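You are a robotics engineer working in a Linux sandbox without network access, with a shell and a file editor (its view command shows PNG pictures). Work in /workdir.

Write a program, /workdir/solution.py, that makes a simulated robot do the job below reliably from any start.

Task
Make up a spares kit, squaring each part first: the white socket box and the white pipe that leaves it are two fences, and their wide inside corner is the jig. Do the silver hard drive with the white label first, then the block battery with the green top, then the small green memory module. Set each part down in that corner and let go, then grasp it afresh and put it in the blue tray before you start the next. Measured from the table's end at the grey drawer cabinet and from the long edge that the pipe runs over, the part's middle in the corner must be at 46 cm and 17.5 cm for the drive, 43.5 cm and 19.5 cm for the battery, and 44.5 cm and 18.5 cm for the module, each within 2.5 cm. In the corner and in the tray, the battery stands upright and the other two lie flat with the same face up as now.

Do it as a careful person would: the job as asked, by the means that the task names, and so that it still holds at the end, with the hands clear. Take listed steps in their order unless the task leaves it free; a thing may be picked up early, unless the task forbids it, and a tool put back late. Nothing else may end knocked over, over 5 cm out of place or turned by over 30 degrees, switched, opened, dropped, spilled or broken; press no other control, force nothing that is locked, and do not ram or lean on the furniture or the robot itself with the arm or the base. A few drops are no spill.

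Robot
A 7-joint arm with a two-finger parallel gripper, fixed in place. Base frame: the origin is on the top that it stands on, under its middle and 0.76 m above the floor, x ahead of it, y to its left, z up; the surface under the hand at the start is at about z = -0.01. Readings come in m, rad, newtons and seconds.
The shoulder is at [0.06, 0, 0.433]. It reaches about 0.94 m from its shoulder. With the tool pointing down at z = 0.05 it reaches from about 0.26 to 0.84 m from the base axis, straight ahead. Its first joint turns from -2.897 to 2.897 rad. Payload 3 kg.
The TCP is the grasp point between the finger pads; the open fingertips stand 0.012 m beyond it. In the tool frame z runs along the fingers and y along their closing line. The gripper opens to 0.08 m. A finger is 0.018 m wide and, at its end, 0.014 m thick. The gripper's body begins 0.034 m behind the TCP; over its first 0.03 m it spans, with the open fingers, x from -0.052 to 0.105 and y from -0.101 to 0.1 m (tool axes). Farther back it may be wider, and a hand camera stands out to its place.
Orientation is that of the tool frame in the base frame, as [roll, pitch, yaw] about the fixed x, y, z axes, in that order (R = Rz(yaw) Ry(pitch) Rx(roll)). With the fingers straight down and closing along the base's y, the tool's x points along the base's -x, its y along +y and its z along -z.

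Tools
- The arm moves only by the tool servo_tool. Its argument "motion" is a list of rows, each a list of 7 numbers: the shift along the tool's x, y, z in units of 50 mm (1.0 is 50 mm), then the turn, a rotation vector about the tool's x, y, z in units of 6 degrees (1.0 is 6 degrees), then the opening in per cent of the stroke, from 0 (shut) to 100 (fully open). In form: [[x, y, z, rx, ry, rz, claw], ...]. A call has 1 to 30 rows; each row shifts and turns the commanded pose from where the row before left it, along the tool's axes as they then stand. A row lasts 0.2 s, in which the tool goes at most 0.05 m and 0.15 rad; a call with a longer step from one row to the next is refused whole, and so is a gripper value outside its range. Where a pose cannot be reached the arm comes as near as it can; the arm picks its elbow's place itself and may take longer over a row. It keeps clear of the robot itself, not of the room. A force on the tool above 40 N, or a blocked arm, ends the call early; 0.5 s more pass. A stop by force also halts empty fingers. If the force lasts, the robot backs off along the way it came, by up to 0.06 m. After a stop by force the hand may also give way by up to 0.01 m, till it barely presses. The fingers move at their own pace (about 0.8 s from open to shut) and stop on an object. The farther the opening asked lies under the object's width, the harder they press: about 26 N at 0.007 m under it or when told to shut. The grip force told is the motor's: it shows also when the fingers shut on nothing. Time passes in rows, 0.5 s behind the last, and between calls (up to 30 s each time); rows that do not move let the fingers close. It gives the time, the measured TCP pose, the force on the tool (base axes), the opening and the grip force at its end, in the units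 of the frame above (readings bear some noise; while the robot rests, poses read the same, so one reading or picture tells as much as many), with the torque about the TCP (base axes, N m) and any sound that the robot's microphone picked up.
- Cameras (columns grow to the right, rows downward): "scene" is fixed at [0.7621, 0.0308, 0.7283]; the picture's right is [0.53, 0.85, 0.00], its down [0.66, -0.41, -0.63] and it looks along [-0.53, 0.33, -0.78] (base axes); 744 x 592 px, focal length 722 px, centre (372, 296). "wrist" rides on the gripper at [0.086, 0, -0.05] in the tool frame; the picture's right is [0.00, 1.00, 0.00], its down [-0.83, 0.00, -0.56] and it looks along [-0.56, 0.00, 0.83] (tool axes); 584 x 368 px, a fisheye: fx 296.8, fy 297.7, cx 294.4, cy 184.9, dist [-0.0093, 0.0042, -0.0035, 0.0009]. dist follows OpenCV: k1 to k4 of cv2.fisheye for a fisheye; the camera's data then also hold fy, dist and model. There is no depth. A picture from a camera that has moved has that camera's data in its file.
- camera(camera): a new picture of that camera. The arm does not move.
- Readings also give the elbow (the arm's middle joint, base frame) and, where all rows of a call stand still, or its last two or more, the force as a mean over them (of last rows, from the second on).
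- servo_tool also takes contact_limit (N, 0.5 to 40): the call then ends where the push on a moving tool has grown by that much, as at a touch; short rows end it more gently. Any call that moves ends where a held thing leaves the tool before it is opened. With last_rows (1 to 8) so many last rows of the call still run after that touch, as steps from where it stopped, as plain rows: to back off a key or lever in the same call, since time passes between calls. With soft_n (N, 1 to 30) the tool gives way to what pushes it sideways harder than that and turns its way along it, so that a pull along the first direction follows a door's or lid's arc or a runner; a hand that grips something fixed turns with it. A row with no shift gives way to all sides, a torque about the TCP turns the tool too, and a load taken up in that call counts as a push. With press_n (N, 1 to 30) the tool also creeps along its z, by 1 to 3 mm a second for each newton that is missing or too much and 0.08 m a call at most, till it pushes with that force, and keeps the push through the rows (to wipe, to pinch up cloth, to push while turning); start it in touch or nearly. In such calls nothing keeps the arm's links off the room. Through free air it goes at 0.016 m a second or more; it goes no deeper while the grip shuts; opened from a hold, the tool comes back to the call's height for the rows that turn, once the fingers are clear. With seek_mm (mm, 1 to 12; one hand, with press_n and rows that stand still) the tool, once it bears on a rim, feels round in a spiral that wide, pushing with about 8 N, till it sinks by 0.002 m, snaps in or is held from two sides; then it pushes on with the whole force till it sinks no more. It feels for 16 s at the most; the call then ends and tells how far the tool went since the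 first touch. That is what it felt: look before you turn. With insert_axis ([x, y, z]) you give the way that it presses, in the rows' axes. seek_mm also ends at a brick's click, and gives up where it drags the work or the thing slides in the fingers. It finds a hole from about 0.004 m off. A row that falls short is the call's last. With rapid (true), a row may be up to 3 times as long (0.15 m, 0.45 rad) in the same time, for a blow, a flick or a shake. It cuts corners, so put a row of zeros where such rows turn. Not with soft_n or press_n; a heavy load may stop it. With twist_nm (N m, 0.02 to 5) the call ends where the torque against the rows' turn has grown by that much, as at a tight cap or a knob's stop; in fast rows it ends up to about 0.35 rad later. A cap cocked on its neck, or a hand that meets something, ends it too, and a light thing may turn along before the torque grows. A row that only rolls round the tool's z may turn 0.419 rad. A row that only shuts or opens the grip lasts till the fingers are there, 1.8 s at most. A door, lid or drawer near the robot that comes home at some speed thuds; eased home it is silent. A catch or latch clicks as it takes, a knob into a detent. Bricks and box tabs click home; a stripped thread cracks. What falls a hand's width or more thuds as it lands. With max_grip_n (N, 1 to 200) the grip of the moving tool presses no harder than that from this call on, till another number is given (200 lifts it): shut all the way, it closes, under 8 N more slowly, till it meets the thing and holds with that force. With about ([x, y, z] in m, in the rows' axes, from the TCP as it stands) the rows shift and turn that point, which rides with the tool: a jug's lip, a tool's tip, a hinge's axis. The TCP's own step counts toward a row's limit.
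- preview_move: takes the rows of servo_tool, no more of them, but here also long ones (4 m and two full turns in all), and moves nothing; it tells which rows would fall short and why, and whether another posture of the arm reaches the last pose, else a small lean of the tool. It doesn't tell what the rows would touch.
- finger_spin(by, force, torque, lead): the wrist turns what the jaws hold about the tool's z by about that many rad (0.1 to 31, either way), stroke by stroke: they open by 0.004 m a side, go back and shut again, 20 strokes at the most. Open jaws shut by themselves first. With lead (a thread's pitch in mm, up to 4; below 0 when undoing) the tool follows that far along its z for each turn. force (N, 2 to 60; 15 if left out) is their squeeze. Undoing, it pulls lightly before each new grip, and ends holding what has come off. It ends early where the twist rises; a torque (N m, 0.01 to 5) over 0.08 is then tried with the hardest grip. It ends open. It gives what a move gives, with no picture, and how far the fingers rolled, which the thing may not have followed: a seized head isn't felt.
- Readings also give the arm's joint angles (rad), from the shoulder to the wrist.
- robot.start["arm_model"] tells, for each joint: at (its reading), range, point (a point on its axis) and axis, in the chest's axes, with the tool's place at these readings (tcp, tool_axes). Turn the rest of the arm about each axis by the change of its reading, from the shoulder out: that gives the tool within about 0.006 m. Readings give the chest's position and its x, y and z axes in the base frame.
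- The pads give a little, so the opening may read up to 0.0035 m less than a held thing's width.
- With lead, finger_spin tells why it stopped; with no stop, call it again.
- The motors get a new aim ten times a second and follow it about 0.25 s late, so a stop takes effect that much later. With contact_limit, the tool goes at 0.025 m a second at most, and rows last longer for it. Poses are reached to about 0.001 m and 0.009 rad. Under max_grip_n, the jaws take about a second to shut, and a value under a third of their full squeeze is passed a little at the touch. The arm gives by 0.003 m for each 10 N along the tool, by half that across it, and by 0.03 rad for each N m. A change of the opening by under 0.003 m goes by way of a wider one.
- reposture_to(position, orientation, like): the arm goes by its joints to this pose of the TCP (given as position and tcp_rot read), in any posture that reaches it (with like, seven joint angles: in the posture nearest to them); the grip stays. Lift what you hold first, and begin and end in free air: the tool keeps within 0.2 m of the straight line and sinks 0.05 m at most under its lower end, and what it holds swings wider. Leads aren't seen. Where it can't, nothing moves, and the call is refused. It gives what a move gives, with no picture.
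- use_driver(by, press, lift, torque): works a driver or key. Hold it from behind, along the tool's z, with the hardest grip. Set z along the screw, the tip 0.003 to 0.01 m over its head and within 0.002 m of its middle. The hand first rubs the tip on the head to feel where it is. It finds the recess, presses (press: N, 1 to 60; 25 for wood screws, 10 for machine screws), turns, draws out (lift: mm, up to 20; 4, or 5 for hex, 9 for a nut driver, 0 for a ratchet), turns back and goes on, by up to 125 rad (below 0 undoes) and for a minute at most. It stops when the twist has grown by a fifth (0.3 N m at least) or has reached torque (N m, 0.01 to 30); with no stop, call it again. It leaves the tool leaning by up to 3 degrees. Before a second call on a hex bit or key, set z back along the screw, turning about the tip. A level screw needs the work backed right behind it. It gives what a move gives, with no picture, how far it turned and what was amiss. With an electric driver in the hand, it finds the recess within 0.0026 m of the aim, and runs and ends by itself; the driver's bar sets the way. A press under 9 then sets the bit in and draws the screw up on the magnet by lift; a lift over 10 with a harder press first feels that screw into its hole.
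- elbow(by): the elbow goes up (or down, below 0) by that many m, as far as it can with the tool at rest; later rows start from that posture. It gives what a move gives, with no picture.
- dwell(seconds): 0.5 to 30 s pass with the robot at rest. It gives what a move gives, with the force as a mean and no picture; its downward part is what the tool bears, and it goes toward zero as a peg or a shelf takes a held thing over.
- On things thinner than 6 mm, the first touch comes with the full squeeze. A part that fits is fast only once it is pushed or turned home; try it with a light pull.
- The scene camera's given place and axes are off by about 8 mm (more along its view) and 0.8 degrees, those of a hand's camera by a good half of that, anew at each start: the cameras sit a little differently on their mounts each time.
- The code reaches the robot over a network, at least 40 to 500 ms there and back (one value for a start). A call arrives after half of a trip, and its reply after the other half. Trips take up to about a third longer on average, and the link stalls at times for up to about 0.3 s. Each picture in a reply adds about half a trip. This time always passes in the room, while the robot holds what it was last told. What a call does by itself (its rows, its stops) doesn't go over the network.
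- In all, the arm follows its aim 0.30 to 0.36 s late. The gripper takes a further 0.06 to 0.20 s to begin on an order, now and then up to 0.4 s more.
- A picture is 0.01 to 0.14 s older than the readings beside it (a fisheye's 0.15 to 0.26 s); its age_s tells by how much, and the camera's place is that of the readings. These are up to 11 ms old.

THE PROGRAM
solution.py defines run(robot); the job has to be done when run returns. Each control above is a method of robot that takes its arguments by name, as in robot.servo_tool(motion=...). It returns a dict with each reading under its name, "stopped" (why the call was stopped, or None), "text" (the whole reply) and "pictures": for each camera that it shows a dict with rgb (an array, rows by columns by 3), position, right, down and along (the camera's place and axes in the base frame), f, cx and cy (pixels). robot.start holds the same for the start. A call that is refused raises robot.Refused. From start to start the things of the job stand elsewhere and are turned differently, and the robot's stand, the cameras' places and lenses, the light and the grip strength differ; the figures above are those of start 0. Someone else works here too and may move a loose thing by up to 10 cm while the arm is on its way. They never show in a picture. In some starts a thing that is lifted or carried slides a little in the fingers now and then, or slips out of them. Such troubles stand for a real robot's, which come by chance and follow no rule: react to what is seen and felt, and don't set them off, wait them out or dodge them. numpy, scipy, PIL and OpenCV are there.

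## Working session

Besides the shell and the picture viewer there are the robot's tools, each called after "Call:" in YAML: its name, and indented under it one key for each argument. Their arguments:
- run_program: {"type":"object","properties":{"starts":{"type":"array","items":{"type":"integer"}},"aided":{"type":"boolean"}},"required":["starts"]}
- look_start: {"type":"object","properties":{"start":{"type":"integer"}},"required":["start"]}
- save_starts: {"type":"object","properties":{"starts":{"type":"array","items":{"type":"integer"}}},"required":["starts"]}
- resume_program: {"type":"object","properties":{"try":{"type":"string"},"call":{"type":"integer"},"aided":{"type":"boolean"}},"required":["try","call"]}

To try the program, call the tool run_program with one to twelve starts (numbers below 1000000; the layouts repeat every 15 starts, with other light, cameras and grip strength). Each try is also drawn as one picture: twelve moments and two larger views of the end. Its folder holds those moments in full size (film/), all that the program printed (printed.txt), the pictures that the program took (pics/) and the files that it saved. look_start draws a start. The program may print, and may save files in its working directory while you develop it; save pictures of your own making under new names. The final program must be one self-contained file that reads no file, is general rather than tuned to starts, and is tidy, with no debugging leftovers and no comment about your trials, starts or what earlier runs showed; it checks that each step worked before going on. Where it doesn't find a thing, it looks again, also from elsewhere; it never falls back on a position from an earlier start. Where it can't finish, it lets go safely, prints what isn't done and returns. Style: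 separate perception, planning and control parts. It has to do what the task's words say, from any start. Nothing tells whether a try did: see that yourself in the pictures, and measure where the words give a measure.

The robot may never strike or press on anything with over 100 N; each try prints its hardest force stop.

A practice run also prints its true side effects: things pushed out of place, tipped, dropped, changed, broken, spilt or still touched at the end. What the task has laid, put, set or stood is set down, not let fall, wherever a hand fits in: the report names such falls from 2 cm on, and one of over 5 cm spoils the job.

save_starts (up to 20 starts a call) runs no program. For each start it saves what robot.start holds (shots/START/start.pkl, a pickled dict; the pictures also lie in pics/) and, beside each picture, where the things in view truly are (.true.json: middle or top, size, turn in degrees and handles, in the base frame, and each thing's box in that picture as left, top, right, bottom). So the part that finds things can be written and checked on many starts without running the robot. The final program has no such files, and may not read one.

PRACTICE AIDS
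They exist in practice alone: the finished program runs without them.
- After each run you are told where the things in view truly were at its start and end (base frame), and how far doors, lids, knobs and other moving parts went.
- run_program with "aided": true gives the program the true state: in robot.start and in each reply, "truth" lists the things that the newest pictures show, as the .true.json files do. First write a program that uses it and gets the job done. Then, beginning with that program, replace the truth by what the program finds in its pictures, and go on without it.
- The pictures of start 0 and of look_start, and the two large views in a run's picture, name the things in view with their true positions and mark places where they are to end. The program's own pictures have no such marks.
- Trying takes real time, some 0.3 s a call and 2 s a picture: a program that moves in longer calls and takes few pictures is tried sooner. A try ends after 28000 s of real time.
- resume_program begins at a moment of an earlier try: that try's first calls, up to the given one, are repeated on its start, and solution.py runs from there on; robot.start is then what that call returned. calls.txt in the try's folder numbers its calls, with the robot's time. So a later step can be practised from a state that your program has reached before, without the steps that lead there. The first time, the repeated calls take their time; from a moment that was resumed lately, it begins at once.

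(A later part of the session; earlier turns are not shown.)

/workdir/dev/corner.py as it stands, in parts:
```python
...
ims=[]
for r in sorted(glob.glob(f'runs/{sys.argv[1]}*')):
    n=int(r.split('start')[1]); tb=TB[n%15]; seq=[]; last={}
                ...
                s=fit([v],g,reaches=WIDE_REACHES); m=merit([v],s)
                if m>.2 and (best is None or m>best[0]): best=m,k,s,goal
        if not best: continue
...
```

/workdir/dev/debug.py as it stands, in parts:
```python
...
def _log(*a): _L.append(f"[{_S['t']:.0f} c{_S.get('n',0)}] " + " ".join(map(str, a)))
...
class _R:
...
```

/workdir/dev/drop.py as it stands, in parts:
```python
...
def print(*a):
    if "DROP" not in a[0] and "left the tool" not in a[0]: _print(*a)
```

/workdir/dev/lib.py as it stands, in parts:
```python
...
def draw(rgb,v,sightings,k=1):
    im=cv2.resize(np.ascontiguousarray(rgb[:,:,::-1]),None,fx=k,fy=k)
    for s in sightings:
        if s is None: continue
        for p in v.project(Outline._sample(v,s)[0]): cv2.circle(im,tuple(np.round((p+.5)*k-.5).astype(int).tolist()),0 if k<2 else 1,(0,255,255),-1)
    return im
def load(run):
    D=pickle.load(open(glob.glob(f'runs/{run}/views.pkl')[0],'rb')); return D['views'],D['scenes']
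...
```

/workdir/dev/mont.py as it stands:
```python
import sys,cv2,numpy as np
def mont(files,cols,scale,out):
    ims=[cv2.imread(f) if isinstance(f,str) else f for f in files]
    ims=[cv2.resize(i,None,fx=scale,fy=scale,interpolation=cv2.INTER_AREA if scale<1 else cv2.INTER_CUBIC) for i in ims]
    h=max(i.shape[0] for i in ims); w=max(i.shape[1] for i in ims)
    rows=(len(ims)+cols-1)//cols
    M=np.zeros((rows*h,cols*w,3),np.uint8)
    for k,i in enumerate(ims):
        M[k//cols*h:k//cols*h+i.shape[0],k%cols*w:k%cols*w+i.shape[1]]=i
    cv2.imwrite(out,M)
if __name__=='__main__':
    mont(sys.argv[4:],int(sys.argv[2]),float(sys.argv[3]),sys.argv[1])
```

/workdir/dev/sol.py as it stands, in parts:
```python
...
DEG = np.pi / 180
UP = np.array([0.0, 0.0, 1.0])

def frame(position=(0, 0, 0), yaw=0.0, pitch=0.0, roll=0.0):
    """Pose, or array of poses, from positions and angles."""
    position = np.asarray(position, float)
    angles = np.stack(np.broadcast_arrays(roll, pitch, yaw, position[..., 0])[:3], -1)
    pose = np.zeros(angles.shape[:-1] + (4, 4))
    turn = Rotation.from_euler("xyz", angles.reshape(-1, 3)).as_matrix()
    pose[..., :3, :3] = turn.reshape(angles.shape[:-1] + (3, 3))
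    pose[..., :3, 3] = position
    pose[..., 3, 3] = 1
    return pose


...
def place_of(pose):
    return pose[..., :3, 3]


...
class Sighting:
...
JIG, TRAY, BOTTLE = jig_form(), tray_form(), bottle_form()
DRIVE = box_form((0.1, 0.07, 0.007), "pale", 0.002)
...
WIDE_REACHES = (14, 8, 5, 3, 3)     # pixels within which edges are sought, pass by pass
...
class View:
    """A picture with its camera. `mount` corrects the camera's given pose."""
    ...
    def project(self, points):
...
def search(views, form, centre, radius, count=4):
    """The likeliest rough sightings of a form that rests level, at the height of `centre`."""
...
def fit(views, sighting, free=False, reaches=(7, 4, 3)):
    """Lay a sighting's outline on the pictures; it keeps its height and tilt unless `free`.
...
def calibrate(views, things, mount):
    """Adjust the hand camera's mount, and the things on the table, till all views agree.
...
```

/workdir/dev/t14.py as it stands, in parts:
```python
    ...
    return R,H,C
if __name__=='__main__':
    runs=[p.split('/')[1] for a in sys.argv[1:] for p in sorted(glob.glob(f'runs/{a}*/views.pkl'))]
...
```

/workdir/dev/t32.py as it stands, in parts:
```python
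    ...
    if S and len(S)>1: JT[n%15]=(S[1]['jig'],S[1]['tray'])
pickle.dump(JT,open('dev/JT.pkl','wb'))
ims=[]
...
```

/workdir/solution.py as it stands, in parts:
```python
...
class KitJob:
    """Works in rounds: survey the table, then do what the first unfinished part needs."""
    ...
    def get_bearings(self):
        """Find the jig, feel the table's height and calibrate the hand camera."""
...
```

View /workdir/dev/m1.png

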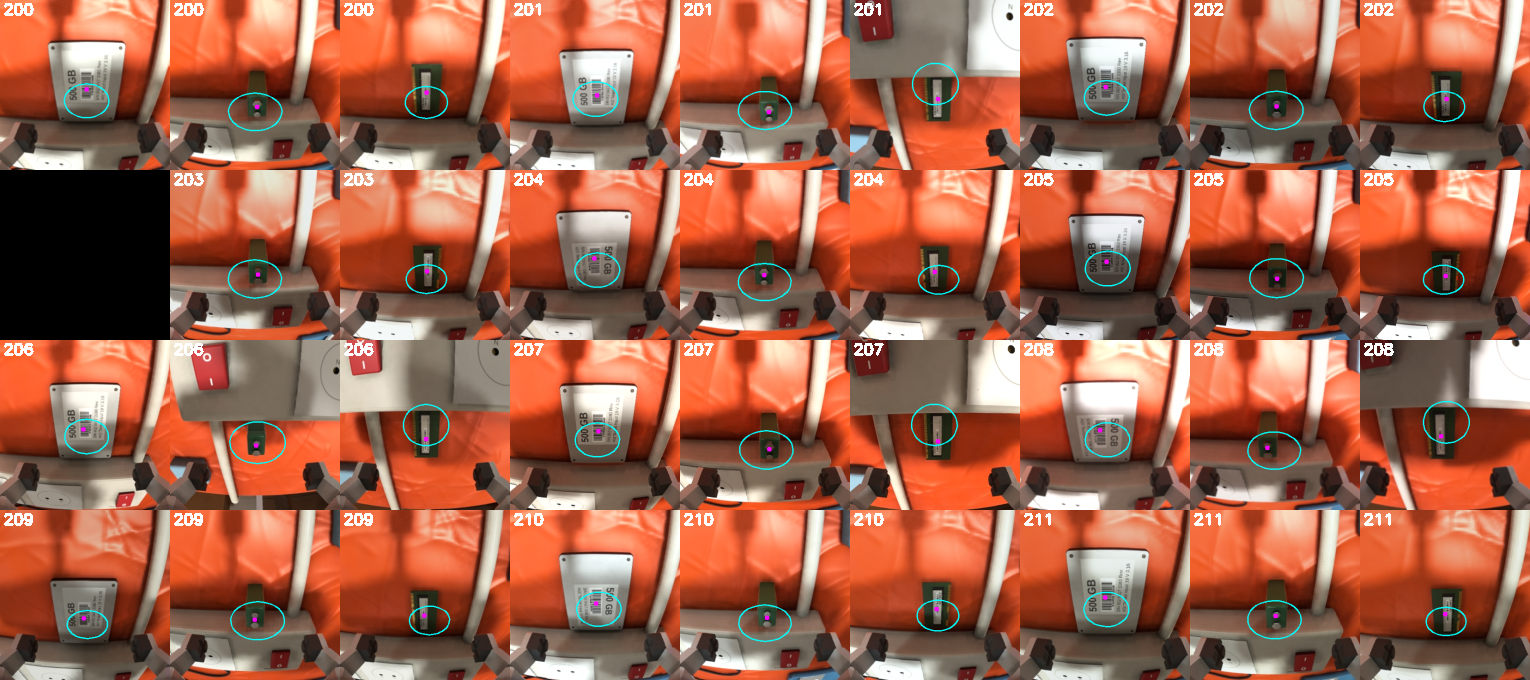

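Call:
run_program:
  starts: [212,213,214]

```text
start 212: the program ran to its end; ended at 1041 s after 570 calls; force stops 0; side effects: none; picture: runs/032_start212/film.png
truly, at the start (base frame, m): spare hard drive middle [0.278, 0.377, 0.004], turned 8.0 degrees; blue parts tray top [0.27, 0.189, 0.003], turned 3.0 degrees; block battery middle [0.37, 0.496, 0.024], turned 0.0 degrees; spare memory module middle [0.495, 0.402, 0.002], turned -12.0 degrees; hair dryer plug middle [-0.065, 0.475, 0.049], turned 0.0 degrees; hair dryer cord middle [-0.108, 0.226, 0.006]; slim disc drive middle [-0.294, 0.38, 0.027], turned -4.0 degrees; socket box switch middle [0.145, 0.476, 0.045], turned to 12.0 degrees (shut -12.0, open 12.0); network plug middle [-0.163, 0.573, 0.005], turned -17.0 degrees; network plug middle [-0.134, 0.586, 0.005], turned -47.0 degrees; usb plug middle [-0.273, 0.541, 0.004], turned 178.0 degrees; silver laptop lid middle [-0.401, 0.376, 0.017], turned to -0.0 degrees (shut 0.0, open 130.0); silver laptop middle [-0.401, 0.378, 0.006], turned 0.0 degrees; phone charger usb plug middle [-0.308, 0.575, 0.012], turned -179.0 degrees; three-pin plug middle [-0.265, 0.621, 0.02], turned 25.0 degrees; phone charger middle [-0.341, 0.574, 0.012], turned -179.0 degrees
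truly, at the end (base frame, m): spare hard drive middle [0.304, 0.191, 0.008], turned 3.0 degrees; orange work table top [-0.373, 0.29, 0.0], turned 0.0 degrees; blue parts tray top [0.27, 0.189, 0.003], turned 3.0 degrees; block battery middle [0.333, 0.145, 0.028], turned -177.0 degrees; spare memory module middle [0.214, 0.202, 0.006], turned 93.0 degrees; block battery middle [0.42, 0.469, 0.024], turned -15.0 degrees; socket box switch middle [0.145, 0.476, 0.045], turned to 12.0 degrees (shut -12.0, open 12.0); flux cleaner bottle middle [0.46, 0.64, 0.112], turned -110.0 degrees; dusting brush middle [0.469, 0.213, 0.004], turned 84.0 degrees; blue parts tray middle [0.27, 0.189, 0.009], turned 3.0 degrees; insulating tape middle [0.32, 0.64, 0.01], turned 0.0 degrees; foam wiping pad middle [0.225, 0.64, 0.012]
truly, parts that move: socket box switch turns from -12 (shut) to 12 (open) degrees: 12 at the start, 12 to 12 on the way, 12 at the end; silver laptop lid turns from 0 (shut) to 130 (open) degrees: -0 at the start, -0 to -0 on the way, -0 at the end; dryer power switch slides from 0 (shut) to 9 (open) mm: -0 at the start, -0 to -0 on the way, -0 at the end; tweezers leg turns from 0 (shut) to 5 (open) degrees: -0 at the start, -0 to -0 on the way, -0 at the end; dryer heat switch slides from 0 (shut) to 9 (open) mm: -0 at the start, -0 to -0 on the way, -0 at the end; bit case lid turns from 0 (shut) to 180 (open) degrees: 180 at the start, 180 to 180 on the way, 180 at the end; flux cleaner bottle trigger turns from 0 (shut) to 20 (open) degrees: -0 at the start, -0 to -0 on the way, -0 at the end; top spares cabinet drawer slides from 0 (shut) to 355 (open) mm: 0 at the start, 0 to 0 on the way, 0 at the end
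Setback: the table is not felt where it was seen
Setback: the tray is not in sight
Setback: the tray is not in sight
Setback: the jig is not in clear sight
Setback: the tray is not in sight
Setback: the jig is not in clear sight
Setback: the held thing left the tool; the commanded pose is now the measured one
The kit is complete: all three parts were squared and are in the tray.

start 213: the program ran to its end; ended at 477 s after 250 calls; force stops 0; side effects: none; picture: runs/032_start213/film.png
truly, at the start (base frame, m): spare hard drive middle [0.442, 0.31, 0.004], turned 8.0 degrees; blue parts tray top [0.399, 0.12, 0.003], turned 3.0 degrees; block battery middle [0.5, 0.38, 0.024], turned -139.0 degrees; spare memory module middle [0.603, 0.314, 0.002], turned -12.0 degrees; socket box switch middle [0.245, 0.376, 0.045], turned to 12.0 degrees (shut -12.0, open 12.0); blue parts tray middle [0.399, 0.12, 0.009], turned 3.0 degrees; block battery middle [0.549, 0.4, 0.024], turned -15.0 degrees; dusting brush middle [0.598, 0.144, 0.004], turned 84.0 degrees; foam wiping pad middle [0.325, 0.54, 0.012]; insulating tape middle [0.42, 0.54, 0.01], turned 0.0 degrees; flux cleaner bottle middle [0.56, 0.54, 0.112], turned -110.0 degrees; flux cleaner bottle trigger middle [0.57, 0.569, 0.18], turned to -0.0 degrees (shut 0.0, open 20.0); hair dryer plug middle [0.035, 0.375, 0.049], turned 0.0 degrees
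truly, at the end (base frame, m): spare hard drive middle [0.371, 0.117, 0.008], turned 92.0 degrees; blue parts tray top [0.398, 0.12, 0.003], turned 3.0 degrees; block battery middle [0.452, 0.161, 0.028], turned -88.0 degrees; spare memory module middle [0.451, 0.103, 0.006], turned 3.0 degrees; block battery middle [0.549, 0.4, 0.024], turned -15.0 degrees; flux cleaner bottle middle [0.56, 0.54, 0.112], turned -110.0 degrees; dusting brush middle [0.598, 0.144, 0.004], turned 84.0 degrees; socket box switch middle [0.245, 0.376, 0.045], turned to 12.0 degrees (shut -12.0, open 12.0); blue parts tray middle [0.398, 0.12, 0.009], turned 3.0 degrees; insulating tape middle [0.42, 0.54, 0.01], turned 0.0 degrees; foam wiping pad middle [0.325, 0.54, 0.012]
truly, parts that move: socket box switch turns from -12 (shut) to 12 (open) degrees: 12 at the start, 12 to 12 on the way, 12 at the end; flux cleaner bottle trigger turns from 0 (shut) to 20 (open) degrees: -0 at the start, -0 to -0 on the way, -0 at the end; second spares cabinet drawer slides from 0 (shut) to 355 (open) mm: 0 at the start, 0 to 0 on the way, 0 at the end
The kit is complete: all three parts were squared and are in the tray.

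start 214: the program ran to its end; ended at 517 s after 247 calls; force stops 0; side effects: none; picture: runs/032_start214/film.png
truly, at the start (base frame, m): spare hard drive middle [0.358, 0.438, -0.006], turned -127.0 degrees; orange work table top [0.751, 0.978, -0.01], turned -135.0 degrees; blue parts tray top [0.221, 0.599, -0.007], turned -132.0 degrees; block battery middle [0.39, 0.368, 0.014], turned -121.0 degrees; spare memory module middle [0.237, 0.322, -0.008], turned -147.0 degrees; flux cleaner bottle trigger middle [0.423, 0.114, 0.17], turned to -0.0 degrees (shut 0.0, open 20.0); flux cleaner bottle middle [0.41, 0.142, 0.102], turned 115.0 degrees; insulating tape middle [0.509, 0.241, 0.0], turned -135.0 degrees; block battery middle [0.313, 0.295, 0.014], turned -150.0 degrees; foam wiping pad middle [0.576, 0.308, 0.002]; socket box switch middle [0.517, 0.48, 0.035], turned to 12.0 degrees (shut -12.0, open 12.0)
truly, at the end (base frame, m): spare hard drive middle [0.243, 0.623, -0.002], turned 138.0 degrees; blue parts tray top [0.221, 0.599, -0.007], turned -132.0 degrees; block battery middle [0.153, 0.584, 0.018], turned -42.0 degrees; spare memory module middle [0.204, 0.544, -0.004], turned -132.0 degrees; socket box switch middle [0.517, 0.48, 0.035], turned to 12.0 degrees (shut -12.0, open 12.0); blue parts tray middle [0.221, 0.599, -0.001], turned -132.0 degrees; block battery middle [0.313, 0.295, 0.014], turned -150.0 degrees; dusting brush middle [0.097, 0.441, -0.006], turned -51.0 degrees; hair dryer plug middle [0.665, 0.629, 0.039], turned -135.0 degrees; flux cleaner bottle trigger middle [0.423, 0.114, 0.17], turned to -0.0 degrees (shut 0.0, open 20.0); foam wiping pad middle [0.576, 0.308, 0.002];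 flux cleaner bottle middle [0.41, 0.142, 0.102], turned 115.0 degrees
truly, parts that move: flux cleaner bottle trigger turns from 0 (shut) to 20 (open) degrees: -0 at the start, -0 to -0 on the way, -0 at the end; socket box switch turns from -12 (shut) to 12 (open) degrees: 12 at the start, 12 to 12 on the way, 12 at the end; top spares cabinet drawer slides from 0 (shut) to 355 (open) mm: 0 at the start, 0 to 0 on the way, 0 at the end
The kit is complete: all three parts were squared and are in the tray.
```

```bash
cd /workdir && sed -i "s/for r in sorted(glob.glob(f'runs\/{sys.argv\[1\]}\*')):/for r in [x for a in sys.argv[1:] for x in sorted(glob.glob(f'runs\/{a}*'))]:/; s/if m>.2 and/if m>.1 and/" dev/corner.py && python3 dev/corner.py 029_start203 032 2>&1 | tail -6
```

```text
203 order [0, 1, 2] miss mm [32, 9, 15]
212 order [0, 1, 2] miss mm [11, 5, 10]
213 order [0, 1, 2] miss mm [21, 2, 18]
214 order [0, 1, 2] miss mm [14, 4, 12]
ok
```

```bash
cd /workdir; cat > dev/t35.py <<'E'
from lib import *
import json
def pics(run):
    out=[]
    for f in sorted(glob.glob(f'runs/{run}/pics/*.json')):
        if '/000_' in f or 'true' in f: continue
        c=json.load(open(f)); c['rgb']=cv2.imread(f[:-4]+'png')[:,:,::-1]; c['name']=f.split('/')[-1][:-5]; out.append(c)
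    return out
if __name__=='__main__':
    P=pics('029_start203'); J,T=pickle.load(open('dev/JT.pkl','rb'))[203%15]
    vs=[View(c) for c in P[1:9]]; m,(jig,_)=calibrate(vs,[Sighting(JIG,J),Sighting(TRAY,T)],np.eye(4)); print('mount',place_of(m))
    goal=np.array([1.173-.92+.46,.16-.45+.175,-.01]); ims=[]
    for c in P[14:18]:
        v=View(c,m)
        if np.linalg.norm((place_of(v.pose)-goal)[:2])>.15: continue
        s=fit([v],search([v],DRIVE,goal,.09,1)[0],reaches=WIDE_REACHES); s2=fit([v],Sighting(DRIVE,frame(goal+(.004,-.014,0),np.pi/2)),reaches=WIDE_REACHES)
        print(c['name'],[(((place_of(x.pose)-goal)*1000).round(),round(x.quality,2)) for x in (s,s2)]); im=draw(c['rgb'],v,[s2]); a=np.arange(40)*9*DEG
        cv2.polylines(im,[v.project(goal+np.c_[.025*np.cos(a),.025*np.sin(a),0*a+.007]).round().astype(np.int32)],True,(255,255,0),2); cv2.circle(im,tuple(v.project(place_of(s2.pose)+.007*UP).round().astype(int).tolist()),5,(255,0,255),-1); ims=[im]
    P=pics('032_start212')
    for c in P[:14]: print(c['name'],np.round(c['position'],3))
    for i in (0,1,2,3,4,5,6,8,9,10,11):
        im=cv2.resize(np.ascontiguousarray(P[i]['rgb'][:,:,::-1]),(584,368)); cv2.putText(im,P[i]['name'],(5,20),0,.7,(0,255,255),2); ims.append(im)
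    mont(ims,4,.75,'dev/m1.png'); print('ok')
E
python3 dev/t35.py 2>&1 | tail -22; sed -n 26,34p runs/032_start212/calls.txt
```

```text
mount [-0.0012  0.0029  0.0014]
092_wrist [(array([-0., -7.,  0.]), np.float64(0.57)), (array([ -0., -12.,   0.]), np.float64(0.7))]
097_wrist [(array([-0., -7.,  0.]), np.float64(0.53)), (array([ -0., -13.,   0.]), np.float64(0.66))]
003_scene [0.24  0.857 0.773]
008_wrist [-0.113  0.342  0.383]
012_wrist [-0.113  0.342  0.383]
017_wrist [-0.113  0.342  0.383]
023_wrist [-0.123  0.351  0.383]
027_wrist [-0.114  0.359  0.382]
032_wrist [-0.114  0.361  0.382]
037_wrist [-0.114  0.361  0.382]
041_wrist [-0.114  0.361  0.382]
077_wrist [-0.08   0.547  0.231]
082_wrist [-0.08   0.547  0.231]
086_wrist [-0.087  0.539  0.24 ]
091_wrist [-0.087  0.539  0.24 ]
095_wrist [-0.271  0.151  0.483]
ok
26 38.4 s servo_tool
27 39.7 s dwell
28 40.0 s camera
29 42.0 s servo_tool
30 43.2 s servo_tool
31 50.2 s servo_tool
32 52.9 s servo_tool
33 59.9 s servo_tool
34 66.9 s servo_tool
```

View /workdir/dev/m1.png

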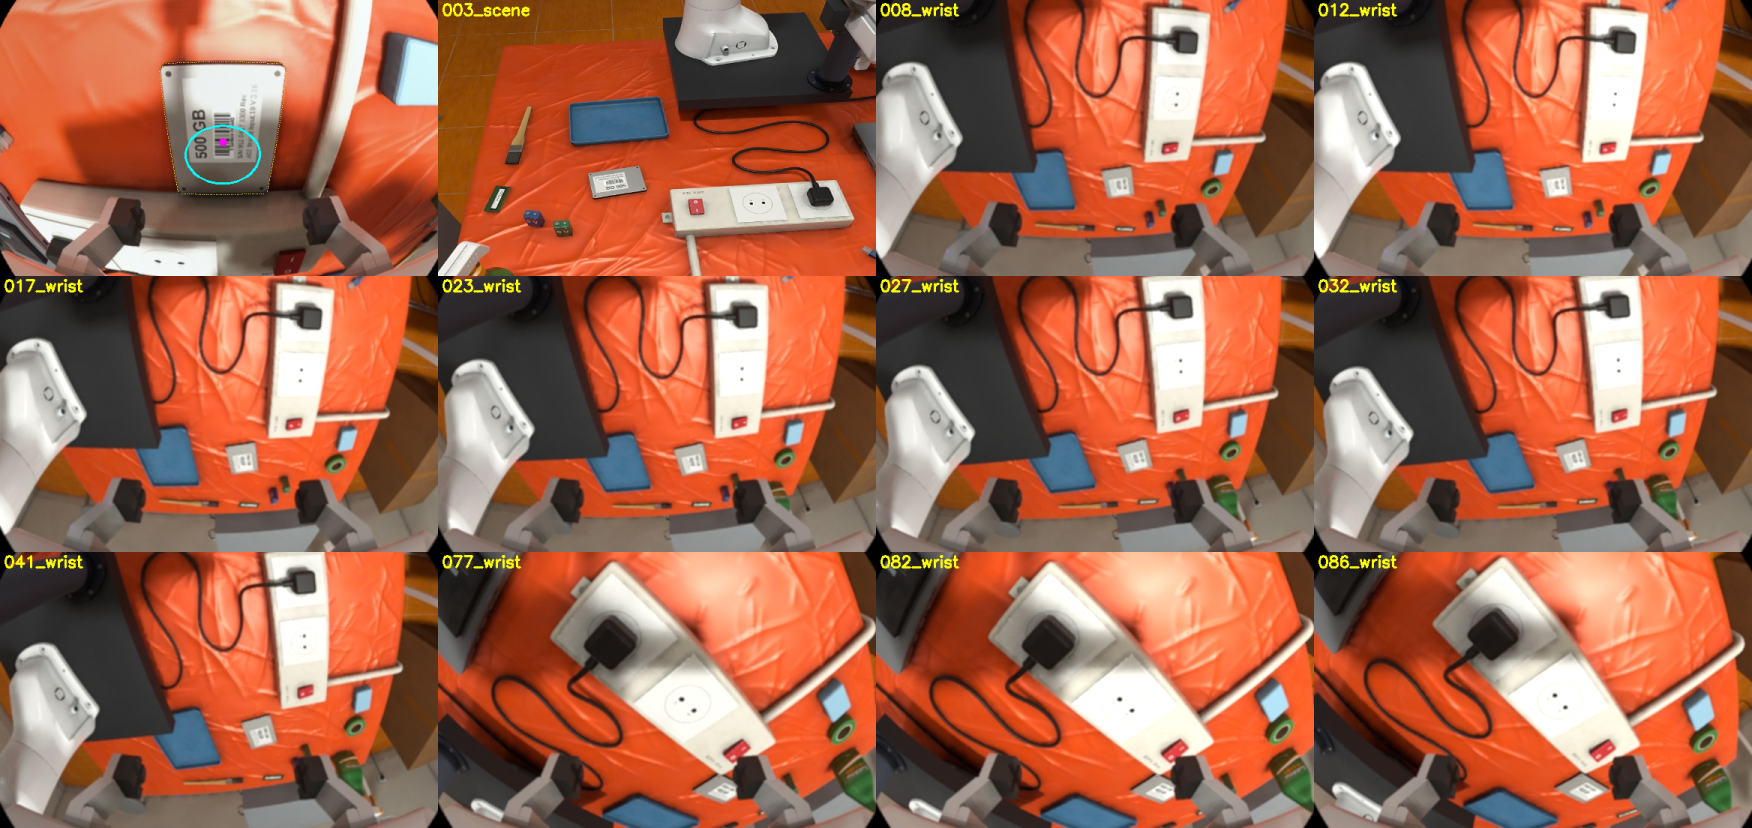

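```bash
cd /workdir; cat > dev/stuck.py <<'E'
def run(robot):
    print({k: robot.start[k] for k in ("position", "tcp_rot", "joint angles", "elbow")})
    class R(_R):
        def __getattr__(s, n):
            f = _R.__getattr__(s, n)
            def g(**k):
                d = f(**k)
                if n == "servo_tool": _log("TEXT", [l for l in d["text"].split("\n") if l.split(":")[0] not in d])
                return d
            return g
    job = KitJob(R(robot))
    try: job.get_bearings()
    except Setback as e: print(e)
    finally: open("log.txt", "w").write("\n".join(_L) + "\n")
E
cat src/*.py dev/debug.py dev/stuck.py > solution.py; python3 -c "import solution" && echo ok; grep -c REFUSED runs/02*/log.txt | grep -v ":0"; python3 - <<'E'
import pickle,os,numpy as np
R=[]
for n in sorted(map(int,os.listdir('shots'))):
    s=pickle.load(open(f'shots/{n}/start.pkl','rb')); R.append((s['joint angles'][0],n,n%15,s['position'],s['joint angles']))
for r in sorted(R)[-8:]+sorted(R)[:2]: print(r[1:])
E
```

```text
ok
runs/020_start25/log.txt:1
runs/020_start32/log.txt:2
runs/023_start40/log.txt:2
(25, 10, [0.1242, 0.5141, 0.241], [1.438, 0.22, 0.007, 2.339, -0.003, 0.583, 1.449])
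(140, 5, [0.0914, 0.4722, 0.2909], [1.499, 0.002, 0.005, 2.473, 0.0, 0.667, 1.504])
(151, 1, [0.0727, 0.4797, 0.2313], [1.682, 0.159, -0.134, 2.47, 0.044, 0.515, 1.513])
(5, 5, [0.0297, 0.5381, 0.3086], [1.827, 0.14, -0.202, 2.238, 0.04, 0.768, 1.597])
(101, 11, [-0.0324, 0.5186, 0.316], [2.042, 0.098, -0.297, 2.276, 0.042, 0.773, 1.717])
(26, 11, [-0.0507, 0.5436, 0.2927], [2.185, 0.225, -0.419, 2.187, 0.133, 0.75, 1.679])
(32, 2, [-0.1082, 0.5281, 0.3129], [2.236, 0.182, -0.363, 2.178, 0.089, 0.796, 1.815])
(146, 11, [-0.1004, 0.4746, 0.255], [2.255, 0.161, -0.351, 2.393, 0.098, 0.6, 1.827])
(38, 8, [0.353, -0.3429, 0.2759], [-0.853, -0.021, -0.01, 2.553, 0.0, 0.609, -0.864])
(128, 8, [0.3422, -0.2551, 0.2791], [-0.73, -0.223, -0.005, 2.775, -0.002, 0.59, -0.733])
```

Call:
run_program:
  starts: [212]
  aided: true

```text
start 212: the program ran to its end; ended at 88 s after 47 calls; force stops 0; side effects: none; picture: runs/033_start212/film.png
truly, at the start (base frame, m): spare hard drive middle [0.278, 0.377, 0.004], turned 8.0 degrees; blue parts tray top [0.27, 0.189, 0.003], turned 3.0 degrees; block battery middle [0.37, 0.496, 0.024], turned 0.0 degrees; spare memory module middle [0.495, 0.402, 0.002], turned -12.0 degrees; hair dryer plug middle [-0.065, 0.475, 0.049], turned 0.0 degrees; hair dryer cord middle [-0.108, 0.226, 0.006]; slim disc drive middle [-0.294, 0.38, 0.027], turned -4.0 degrees; socket box switch middle [0.145, 0.476, 0.045], turned to 12.0 degrees (shut -12.0, open 12.0); network plug middle [-0.163, 0.573, 0.005], turned -17.0 degrees; network plug middle [-0.134, 0.586, 0.005], turned -47.0 degrees; usb plug middle [-0.273, 0.541, 0.004], turned 178.0 degrees; silver laptop lid middle [-0.401, 0.376, 0.017],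 turned to -0.0 degrees (shut 0.0, open 130.0); silver laptop middle [-0.401, 0.378, 0.006], turned 0.0 degrees; phone charger usb plug middle [-0.308, 0.575, 0.012], turned -179.0 degrees; three-pin plug middle [-0.265, 0.621, 0.02], turned 25.0 degrees; phone charger middle [-0.341, 0.574, 0.012], turned -179.0 degrees
truly, at the end (base frame, m): spare hard drive middle [0.278, 0.377, 0.004], turned 8.0 degrees; orange work table top [-0.373, 0.29, 0.0], turned 0.0 degrees; blue parts tray top [0.27, 0.189, 0.003], turned 3.0 degrees; block battery middle [0.37, 0.496, 0.024], turned 0.0 degrees; spare memory module middle [0.495, 0.402, 0.002], turned -12.0 degrees; hair dryer plug middle [-0.065, 0.475, 0.049], turned 0.0 degrees; network plug middle [-0.134, 0.586, 0.005], turned -47.0 degrees; network plug middle [-0.163, 0.573, 0.005], turned -17.0 degrees; usb plug middle [-0.273, 0.541, 0.004], turned 178.0 degrees; three-pin plug middle [-0.265, 0.621, 0.02], turned 25.0 degrees; socket box switch middle [0.145, 0.476, 0.045], turned to 12.0 degrees (shut -12.0, open 12.0); phone charger usb plug middle [-0.308, 0.575, 0.012], turned -179.0 degrees; slim disc drive middle [-0.294, 0.38, 0.027], turned -4.0 degrees; spare white lead middle [-0.32, 0.597, 0.016]; blue network lead middle [-0.312, 0.616, 0.014]; phone charger lead middle [-0.292, 0.646, 0.003]
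truly, parts that move: socket box switch turns from -12 (shut) to 12 (open) degrees: 12 at the start, 12 to 12 on the way, 12 at the end; silver laptop lid turns from 0 (shut) to 130 (open) degrees: -0 at the start, -0 to -0 on the way, -0 at the end
{'position': [-0.0776, 0.3269, 0.2824], 'tcp_rot': [-3.142, 0.0, -3.141], 'joint angles': [0.805, -0.883, 1.295, 2.765, 1.047, 1.033, 1.23], 'elbow': [-0.1587, -0.1109, 0.651]}
```

```bash
cd /workdir && head -22 runs/033_start212/log.txt | cut -c1-330
```

```text
[1 c1]    . dwell 0  [-0.0776, 0.327, 0.2825] F [0.5, 0.7, 0.1] gap 0.0799 q [ 0.8  -0.88  1.3   2.76  1.05  1.03  1.23] 
[3 c2]    . servo_tool 4  [-0.0766, 0.3263, 0.3396] F [-0.4, 0.2, 0.6] gap 0.0799 q [ 0.86 -1.    1.12  2.72  0.94  1.21  1.26] 
[3 c2] TEXT []
[3 c4] REFUSED reposture_to [0.137 0.375 0.31 ] [ 1.37 -0.3   0.    2.75  0.    0.69  1.58] it found no way there; nothing moved
[9 c5]    . servo_tool 15  [-0.0267, 0.3373, 0.3328] F [0.0, -0.2, -0.2] gap 0.0799 q [ 0.53 -1.4   1.22  2.71  1.19  1.56  0.98] 
[9 c5] TEXT []
[10 c6]    . dwell 0  [-0.0268, 0.3373, 0.3328] F [0.4, 0.9, -1.1] gap 0.0799 q [ 0.53 -1.4   1.22  2.71  1.19  1.56  0.99] 
[10 c8] REFUSED reposture_to [0.163 0.305 0.31 ] [ 1.25 -0.51  0.    2.93  0.    0.73  0.32] it found no way there; nothing moved
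[12 c9]    . servo_tool 13  [-0.0268, 0.3373, 0.3328] F [-1.2, 0.3, 0.2] gap 0.0799 q [ 0.53 -1.4   1.22  2.71  1.19  1.56  0.99] 
[12 c9] TEXT []
[14 c10]    . dwell 0  [-0.0268, 0.3373, 0.3328] F [1.1, 0.1, 1.0] gap 0.0799 q [ 0.53 -1.4   1.22  2.71  1.19  1.56  0.99] 
[14 c12] REFUSED reposture_to [0.238 0.299 0.31 ] [ 1.03 -0.42  0.    2.85  0.    0.71 -1.03] it found no way there; nothing moved
[16 c13]    . servo_tool 22  [-0.0268, 0.3373, 0.3328] F [0.2, 0.2, 0.2] gap 0.0799 q [ 0.53 -1.4   1.22  2.71  1.19  1.56  0.99] 
[16 c13] TEXT []
[17 c14]    . dwell 0  [-0.0268, 0.3373, 0.3328] F [0.1, 0.6, 0.2] gap 0.0799 q [ 0.53 -1.4   1.22  2.71  1.19  1.56  0.99] 
[17 c16] REFUSED reposture_to [0.275 0.365 0.31 ] [ 1.04 -0.18  0.    2.62  0.    0.7  -2.16] it found no way there; nothing moved
[19 c17]    . servo_tool 30  [-0.0268, 0.3373, 0.3328] F [0.1, 0.5, 0.5] gap 0.0799 q [ 0.53 -1.4   1.22  2.71  1.19  1.56  0.99] 
[19 c17] TEXT []
[20 c18]    . servo_tool 1  [-0.0363, 0.3392, 0.332] F [-0.3, 1.0, -0.3] gap 0.0799 q [ 0.54 -1.43  1.23  2.7   1.21  1.58  1.1 ] 
[20 c18] TEXT []
[22 c19]    . dwell 0  [-0.0367, 0.3392, 0.3322] F [-0.6, -0.1, -0.9] gap 0.0799 q [ 0.54 -1.43  1.23  2.7   1.21  1.58  1.1 ] 
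[22 c21] REFUSED reposture_to [0.231 0.426 0.31 ] [ 1.19 -0.08  0.    2.51  0.    0.71 -3.14] it found no way there; nothing moved
```

```bash
cd /workdir && cat src/d_control.py && cat src/e_job.py
```

```text
# ======================================================================================
# Control
# ======================================================================================

ROW_SHIFT, ROW_TURN, MOST_ROWS = 0.05, 6 * DEG, 30      # units and limit of servo_tool


class Arm:
    """The robot's controls in terms of the hand's frame."""

    def __init__(self, robot):
        self.robot = robot
        self.mount = np.eye(4)      # correction of the hand camera's given pose
        self.pause()
        self.opening = self.gap

    def _note(self, reply):
        """Keep a reply's readings; returns why the call ended early, if it did."""
        roll, pitch, yaw = reply["tcp_rot"]
        self.pose = frame(reply["position"], yaw, pitch, roll) @ HAND_TO_TOOL
        self.gap = reply["finger_gap"]
        return reply["stopped"]

    def _servo(self, steps, **guard):
        claw = np.clip(100 * self.opening / STROKE, 0, 100)
        rows = np.c_[steps, np.full(len(steps), claw)].tolist()
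        for first in range(0, len(rows), MOST_ROWS):
            stop = self._note(self.robot.servo_tool(motion=rows[first:first + MOST_ROWS], **guard))
            if stop:
                return stop
        return None

    def _steps(self, goal, stride):
        """Rows, without the opening, that lead straight to a hand pose."""
        move = relative(self.pose @ HAND_TO_TOOL, goal @ HAND_TO_TOOL)
        turn = Rotation.from_matrix(move[:3, :3]).as_rotvec()
        count = int(max(distance(self.pose, goal) / stride, np.linalg.norm(turn) / 0.1)) + 1
        undone = Rotation.from_rotvec(np.outer(np.arange(count), -turn / count))
        shifts = undone.apply(place_of(move))
        return np.c_[shifts / ROW_SHIFT, np.tile(turn / ROW_TURN, (count, 1))] / count

    def pause(self):
        self._note(self.robot.dwell(seconds=0.5))

    def set_opening(self, opening):
        self.opening = opening
        self._servo(np.zeros((3, 6)))

    def shut(self):
        """Close the fingers gently till they meet something, then with all their force."""
        self.opening = 0
        for force in (7, 200):
            self._servo(np.zeros((3, 6)), max_grip_n=force)

    def glide(self, goal, stride=0.015):
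        """Go in a straight line."""
        if stop := self._servo(self._steps(goal, stride)):
            raise Setback(stop)

    def feel(self, goal, stride=0.001, force=3):
        """Creep towards a pose; returns whether a touch ended the move."""
        return bool(self._servo(self._steps(goal, stride), contact_limit=force))

    def drag(self, shift):
        """Press lightly on what the fingertips touch and draw it along."""
        steps = np.r_[np.zeros((4, 6)), self._steps(shifted(self.pose, shift), 0.003)]
        if stop := self._servo(steps, press_n=4):
            raise Setback(stop)

    def move(self, goal):
        """Go by the joints, which keeps the arm upright; straight if that will do or has to."""
        shift = np.linalg.norm((goal - self.pose)[:2, 3])
        if shift < 0.004 and np.abs(goal - self.pose)[:3, :3].max() < 0.05:
            self.glide(goal)
            return
        angles = Rotation.from_matrix((goal @ HAND_TO_TOOL)[:3, :3]).as_euler("xyz")
        try:
            reply = self.robot.reposture_to(position=place_of(goal).tolist(),
                                            orientation=angles.tolist(),
                                            like=posture(goal)[0].tolist())
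        except self.robot.Refused:
            self.glide(goal)
            return
        if stop := self._note(reply):
            raise Setback(stop)

    def look(self, held=()):
        """A view from the hand camera, blind to the fingers and to the solids they hold."""
        self.pause()
        picture = self.robot.camera(camera="wrist")["pictures"]["wrist"]
        return View(picture, self.mount,
                    [apply(self.pose, solid) for solid in (*finger_solids(self.gap), *held)])

    def overview(self):
        return View(self.robot.camera(camera="scene")["pictures"]["scene"])


# ======================================================================================
# The job
# ======================================================================================

SURVEY_HEIGHT = 0.31        # over the table, and over all that stands on it
CLOSE_HEIGHT = 0.15
MOST_ROUNDS = 60
MOST_SETBACKS = 9           # in a row
SETBACKS_TO_RESTART = 4     # after so many, the bearings are taken afresh


class KitJob:
    """Works in rounds: survey the table, then do what the first unfinished part needs."""

    def __init__(self, robot):
        self.arm = Arm(robot)
        self.scene = None
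        self.left_at = {}           # Part: pose at which it was last seen well or let go
        self.packed = set()         # parts that were squared and then put in the tray
        self.grip = None            # by which the part in the fingers was taken
        self.setbacks = 0           # since a part was last picked up

    def work(self):
        """One round. Returns whether its survey showed the kit complete."""
        if self.scene is None or self.setbacks == SETBACKS_TO_RESTART:
            self.get_bearings()
        views = self.survey()
        for part in PARTS:
            if not self.is_located(part):
                self.inspect(part, views)
        for part in PARTS:
            if not self.is_located(part):
                raise Setback(f"the {part.name} is not in sight")
            if not self.scene.in_tray(part):
                self.packed.discard(part)
            if part not in self.packed:
                self.advance(part)
                return False
        return True

    def advance(self, part):
        """Square and pack a part, or first bring it into a state in which that can be done."""
        try:
            if self.scene.rests_well(part):
                self.square_and_pack(part)
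            else:
                self.transfer(part, spare_places)
        except Cramped:
            if self.scene.parts[part].form is BATTERY:      # it would tip if it were dragged
                self.transfer(part, spare_places)
            else:
                self.drag(part)

    def square_and_pack(self, part):
        self.transfer(part, jig_places)
        self.confirm(part)
        if not self.scene.in_jig(part):
            raise Setback(f"the {part.name} does not sit square in the corner")
        self.transfer(part, tray_places)
        self.packed.add(part)

    # ---- Looking ----

    def look_from(self, hands):
        views = []
        for hand in hands:
            self.travel(hand)
            views.append(self.arm.look())
        return views

    def find_workplace(self):
        """A rough place between jig and tray, by the fixed camera or by a sweep of the hand's."""
        if self.setbacks % 2 == 0:
            views = [self.arm.overview()]
        else:
            yaws = azimuth_of(place_of(self.arm.pose)) + np.array([-50, -25, 0, 25, 50]) * DEG
            views = self.look_from(frame(SHOULDER, yaws) @ frame((0.45, 0, 0)))
        trays, jigs = (search(views, form, SHOULDER * (1, 1, 0), 0.95) for form in (TRAY, JIG))
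        if not trays:
            raise Setback("the tray is not in sight")
        jigs = [jig for jig in jigs if distance(jig.pose, trays[0].pose) < SEARCH_RADIUS]
        return np.mean([place_of(guess.pose) for guess in trays[:1] + jigs[:1]], axis=0)

    def get_bearings(self):
        """Find the jig, feel the table's height and calibrate the hand camera."""
        arm = self.arm
        arm.glide(frame((*arm.pose[:2, 3], SURVEY_HEIGHT + 0.03), yaw_of(arm.pose)))
        centre = self.find_workplace()
        views = self.look_from(lookouts(centre, SURVEY_HEIGHT))
        things = [guess for form in (JIG, TRAY)
                  for guess in search(views, form, centre, SEARCH_RADIUS, 1)]
        if len(things) < 2:
            raise Setback("the jig or the tray is not in sight")
        mount, (jig, _) = calibrate(views, things, np.eye(4))
        if fit(views, jig).quality < CLEAR_SIGHT:
            raise Setback("the jig is not in clear sight")
        scene = read_scene(views, jig, centre, {}, {})

        # So far the table was taken to be at z = 0, and the mount has made up for that.
        spot = shifted(touch_pose(scene), (views[0].given - views[0].pose)[2, 3] * UP)
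        views += self.look_from(shifted(spot, np.outer([SURVEY_HEIGHT - 0.02, 0.17, 0.09], UP)))
        blocked = arm.feel(shifted(spot, 0.02 * UP), stride=0.004)
        if blocked or not arm.feel(shifted(spot, -0.025 * UP)):
            raise Setback("the table is not felt where it was seen")
        rise = (arm.pose[2, 3] - FINGERTIP) * UP
        arm.glide(hover(arm.pose))
        things = [replace(thing, pose=shifted(thing.pose, rise))
                  for thing in (scene.jig, scene.tray, *scene.parts.values())]
        mount = relative(views[0].given, shifted(views[0].given @ mount, rise))
        arm.mount, (jig, *_) = calibrate(views, things, mount)
        self.scene = read_scene(views, jig, centre, {}, {})
        self.left_at = {part: seen.pose for part, seen in self.scene.parts.items()
                        if seen.quality > 0.7}

    def survey(self):
        """Read the scene afresh; each setback changes where it is viewed from."""
        scene = self.scene
        centre = np.mean([place_of(thing.pose) for thing in scene.things()], axis=0)
        foci = centre, place_of(scene.jig.pose), place_of(scene.tray.pose)
        focus = foci[self.setbacks // 2 % 3]
        turn = (0, 15 * DEG, -20 * DEG)[self.setbacks % 3]
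        views = self.look_from(lookouts(focus, SURVEY_HEIGHT, turn))
        self.scene = read_scene(views, scene.jig, centre, self.left_at, scene.bystanders)
        return views

    def is_located(self, part):
        """Whether the scene has a part where it was let go or last seen well."""
        return (part in self.scene.parts and part in self.left_at
                and distance(self.scene.parts[part].pose, self.left_at[part]) < 0.006)

    def inspect(self, part, views):
        """Take a close look at a part that the survey did not show where it was left."""
        scene = self.scene
        centre = (place_of(scene.jig.pose) + place_of(scene.tray.pose)) / 2
        last = self.left_at.get(part)
        spots = [centre if last is None else place_of(last)]
        areas = (centre, SEARCH_RADIUS), (spots[0], STRAY_RADIUS)
        if rough := find_astray(views, part, areas, scene, last):
            spots.insert(0, place_of(rough.pose))
        for spot in spots:
            views = self.look_from(lookouts(np.r_[spot[:2], centre[2]], CLOSE_HEIGHT))
            if seen := find_astray(views, part, [(spot, STRAY_RADIUS)], scene, last):
                scene.parts[part] = settled(views, seen)
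                scene.clear_clutter(seen)
                self.left_at[part] = seen.pose
                return

    def confirm(self, part):
        """Check from where the hand hovers that a part is where it is thought to be."""
        views = [self.arm.look()]
        seen = fit(views, self.scene.parts[part], reaches=WIDE_REACHES)
        if merit(views, seen) < 0.12:
            raise Setback(f"the {part.name} is not where it was")
        self.scene.parts[part] = seen
        return seen

    # ---- Moving ----

    def travel(self, goal):
        """Take the empty hand to a pose, or over it where things stand close.

        Till the scene is known, the hand keeps above all things and goes straight.
        """
        route = [goal]
        if self.scene is not None:
            route = plan_route(Terrain(self.scene), self.arm.pose, goal, finger_points(STROKE),
                               headroom=0.02, margin=0.026, hop=0.16)
        self.follow(route)

    def aim(self, part, hand):
        """Hover over a hand pose planned for a part; returns it as set right by a look."""
        planned = self.scene.parts[part].pose
        self.travel(hover(hand))
        self.follow([hover(hand)])
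        return self.confirm(part).pose @ relative(planned, hand)

    def follow(self, route):
        for waypoint in route:
            if np.abs(waypoint - self.arm.pose).max() > 0.002:
                self.arm.move(waypoint)
            if self.grip is not None:
                self.confirm_grip()

    def confirm_grip(self):
        if abs(self.arm.gap - self.grip.width) > 0.005:
            raise Setback("the fingers do not hold the part by its sides")

    def transfer(self, part, places):
        """Pick a part up, set it down at the best of some places and let go."""
        terrain, seen = Terrain(self.scene, part), self.scene.parts[part]
        grip, place = plan_transfer(terrain, seen, *places(self.scene, part))
        goal = place @ np.linalg.inv(grip.held)
        load = np.r_[finger_points(grip.width), apply(grip.held, filling(seen.form, 0.008))]
        self.pick_up(self.aim(part, grip.hand), grip)
        try:
            self.follow(plan_route(terrain, self.arm.pose, goal, load, 0.012 + 0.6 * grip.bite))
            if lies_over(place, self.scene.tray):
                self.confirm_tray([apply(grip.held, solid) for solid in seen.form.solids])
            self.set_down(goal, grip)
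        except Setback:
            self.left_at[part] = self.arm.pose
            raise
        self.scene.parts[part], self.left_at[part] = replace(seen, pose=place), place

    def confirm_tray(self, held):
        if agreement([self.arm.look(held)], self.scene.tray) < 0.8:
            raise Setback("the tray is not where it was")

    def pick_up(self, hand, grip):
        arm = self.arm
        arm.opening = grip.opening
        arm.glide(hover(hand))
        blocked = arm.feel(shifted(hand, (grip.bite + 0.008) * UP), stride=0.004)
        if not blocked:
            arm.feel(shifted(hand, -0.003 * UP))
        if arm.pose[2, 3] > hand[2, 3] + max(0.003, grip.bite / 2):
            self.withdraw()
            raise Cramped("the fingers met something on the way down")
        arm.shut()
        self.grip = replace(grip, hand=arm.pose)
        self.confirm_grip()
        self.setbacks = 0

    def set_down(self, goal, grip):
        """Lower the part till it is felt to rest, which is early if it slid in the fingers."""
        arm = self.arm
        leeway = 0.004 + grip.bite
        touched = (arm.pose[2, 3] > goal[2, 3] + leeway + 0.008
                   and arm.feel(shifted(goal, (leeway + 0.004) * UP), stride=0.003))
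        touched = touched or arm.feel(shifted(goal, -0.008 * UP))
        self.confirm_grip()
        if not touched or arm.pose[2, 3] > goal[2, 3] + leeway:
            raise Setback("the part does not come to rest at its place")
        self.release()

    def release(self):
        arm = self.arm
        arm.set_opening(min(arm.gap + PLAY, STROKE))
        self.grip = None
        self.withdraw()

    def withdraw(self):
        self.arm.glide(hover(self.arm.pose), stride=0.01)
        self.arm.set_opening(STROKE)

    def drag(self, part):
        """Draw a hemmed-in part into the open with the fingertips."""
        arm = self.arm
        hand, shift = plan_drag(self.scene, part)
        hand = self.aim(part, hand)
        arm.set_opening(DRAG_OPENING)
        blocked = arm.feel(shifted(hand, 0.015 * UP), stride=0.004)
        if blocked or not arm.feel(shifted(hand, -0.008 * UP)):
            raise Setback(f"the {part.name} is not felt where it was seen")
        arm.drag(shift)
        self.left_at[part] = shifted(self.scene.parts[part].pose, shift)
        self.withdraw()

    def free_the_hand(self):
        """After a setback, get the hand empty, open and up.

        A part that is still held goes back to where it was taken, or straight down if it slid.
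        """
        arm = self.arm
        arm.pause()
        if self.grip is None or arm.gap < 0.001:
            self.grip = None
            for rise in (0.002, STANDOFF):      # the notice of a loss may end the first move
                arm.feel(shifted(arm.pose, rise * UP), stride=0.005, force=20)
            arm.set_opening(STROKE)
            return
        load = sheet(-0.06, 0.06, -0.05, 0.05, -0.04, 0.008)
        try:
            self.confirm_grip()
            self.follow(plan_route(Terrain(self.scene), arm.pose, self.grip.hand, load, 0.005))
        finally:
            arm.feel(shifted(arm.pose, (self.scene.jig.pose - arm.pose)[2, 3] * UP))
            self.release()


def run(robot):
    job = KitJob(robot)
    troubles = Setback, robot.Refused, ValueError, cv2.error    # the last two: unusable pictures
    for _ in range(MOST_ROUNDS):
        try:
            if job.work():
                print("The kit is complete: all three parts were squared and are in the tray.")
                return
        except troubles as trouble:
            print(f"Setback: {trouble}")
            job.setbacks += 1
            with contextlib.suppress(*troubles):
                job.free_the_hand()
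            if job.setbacks == MOST_SETBACKS:
                break
    missing = [part.name for part in PARTS if part not in job.packed]
    print("Not done:", ", ".join(missing) or "the final check of the tray")
```

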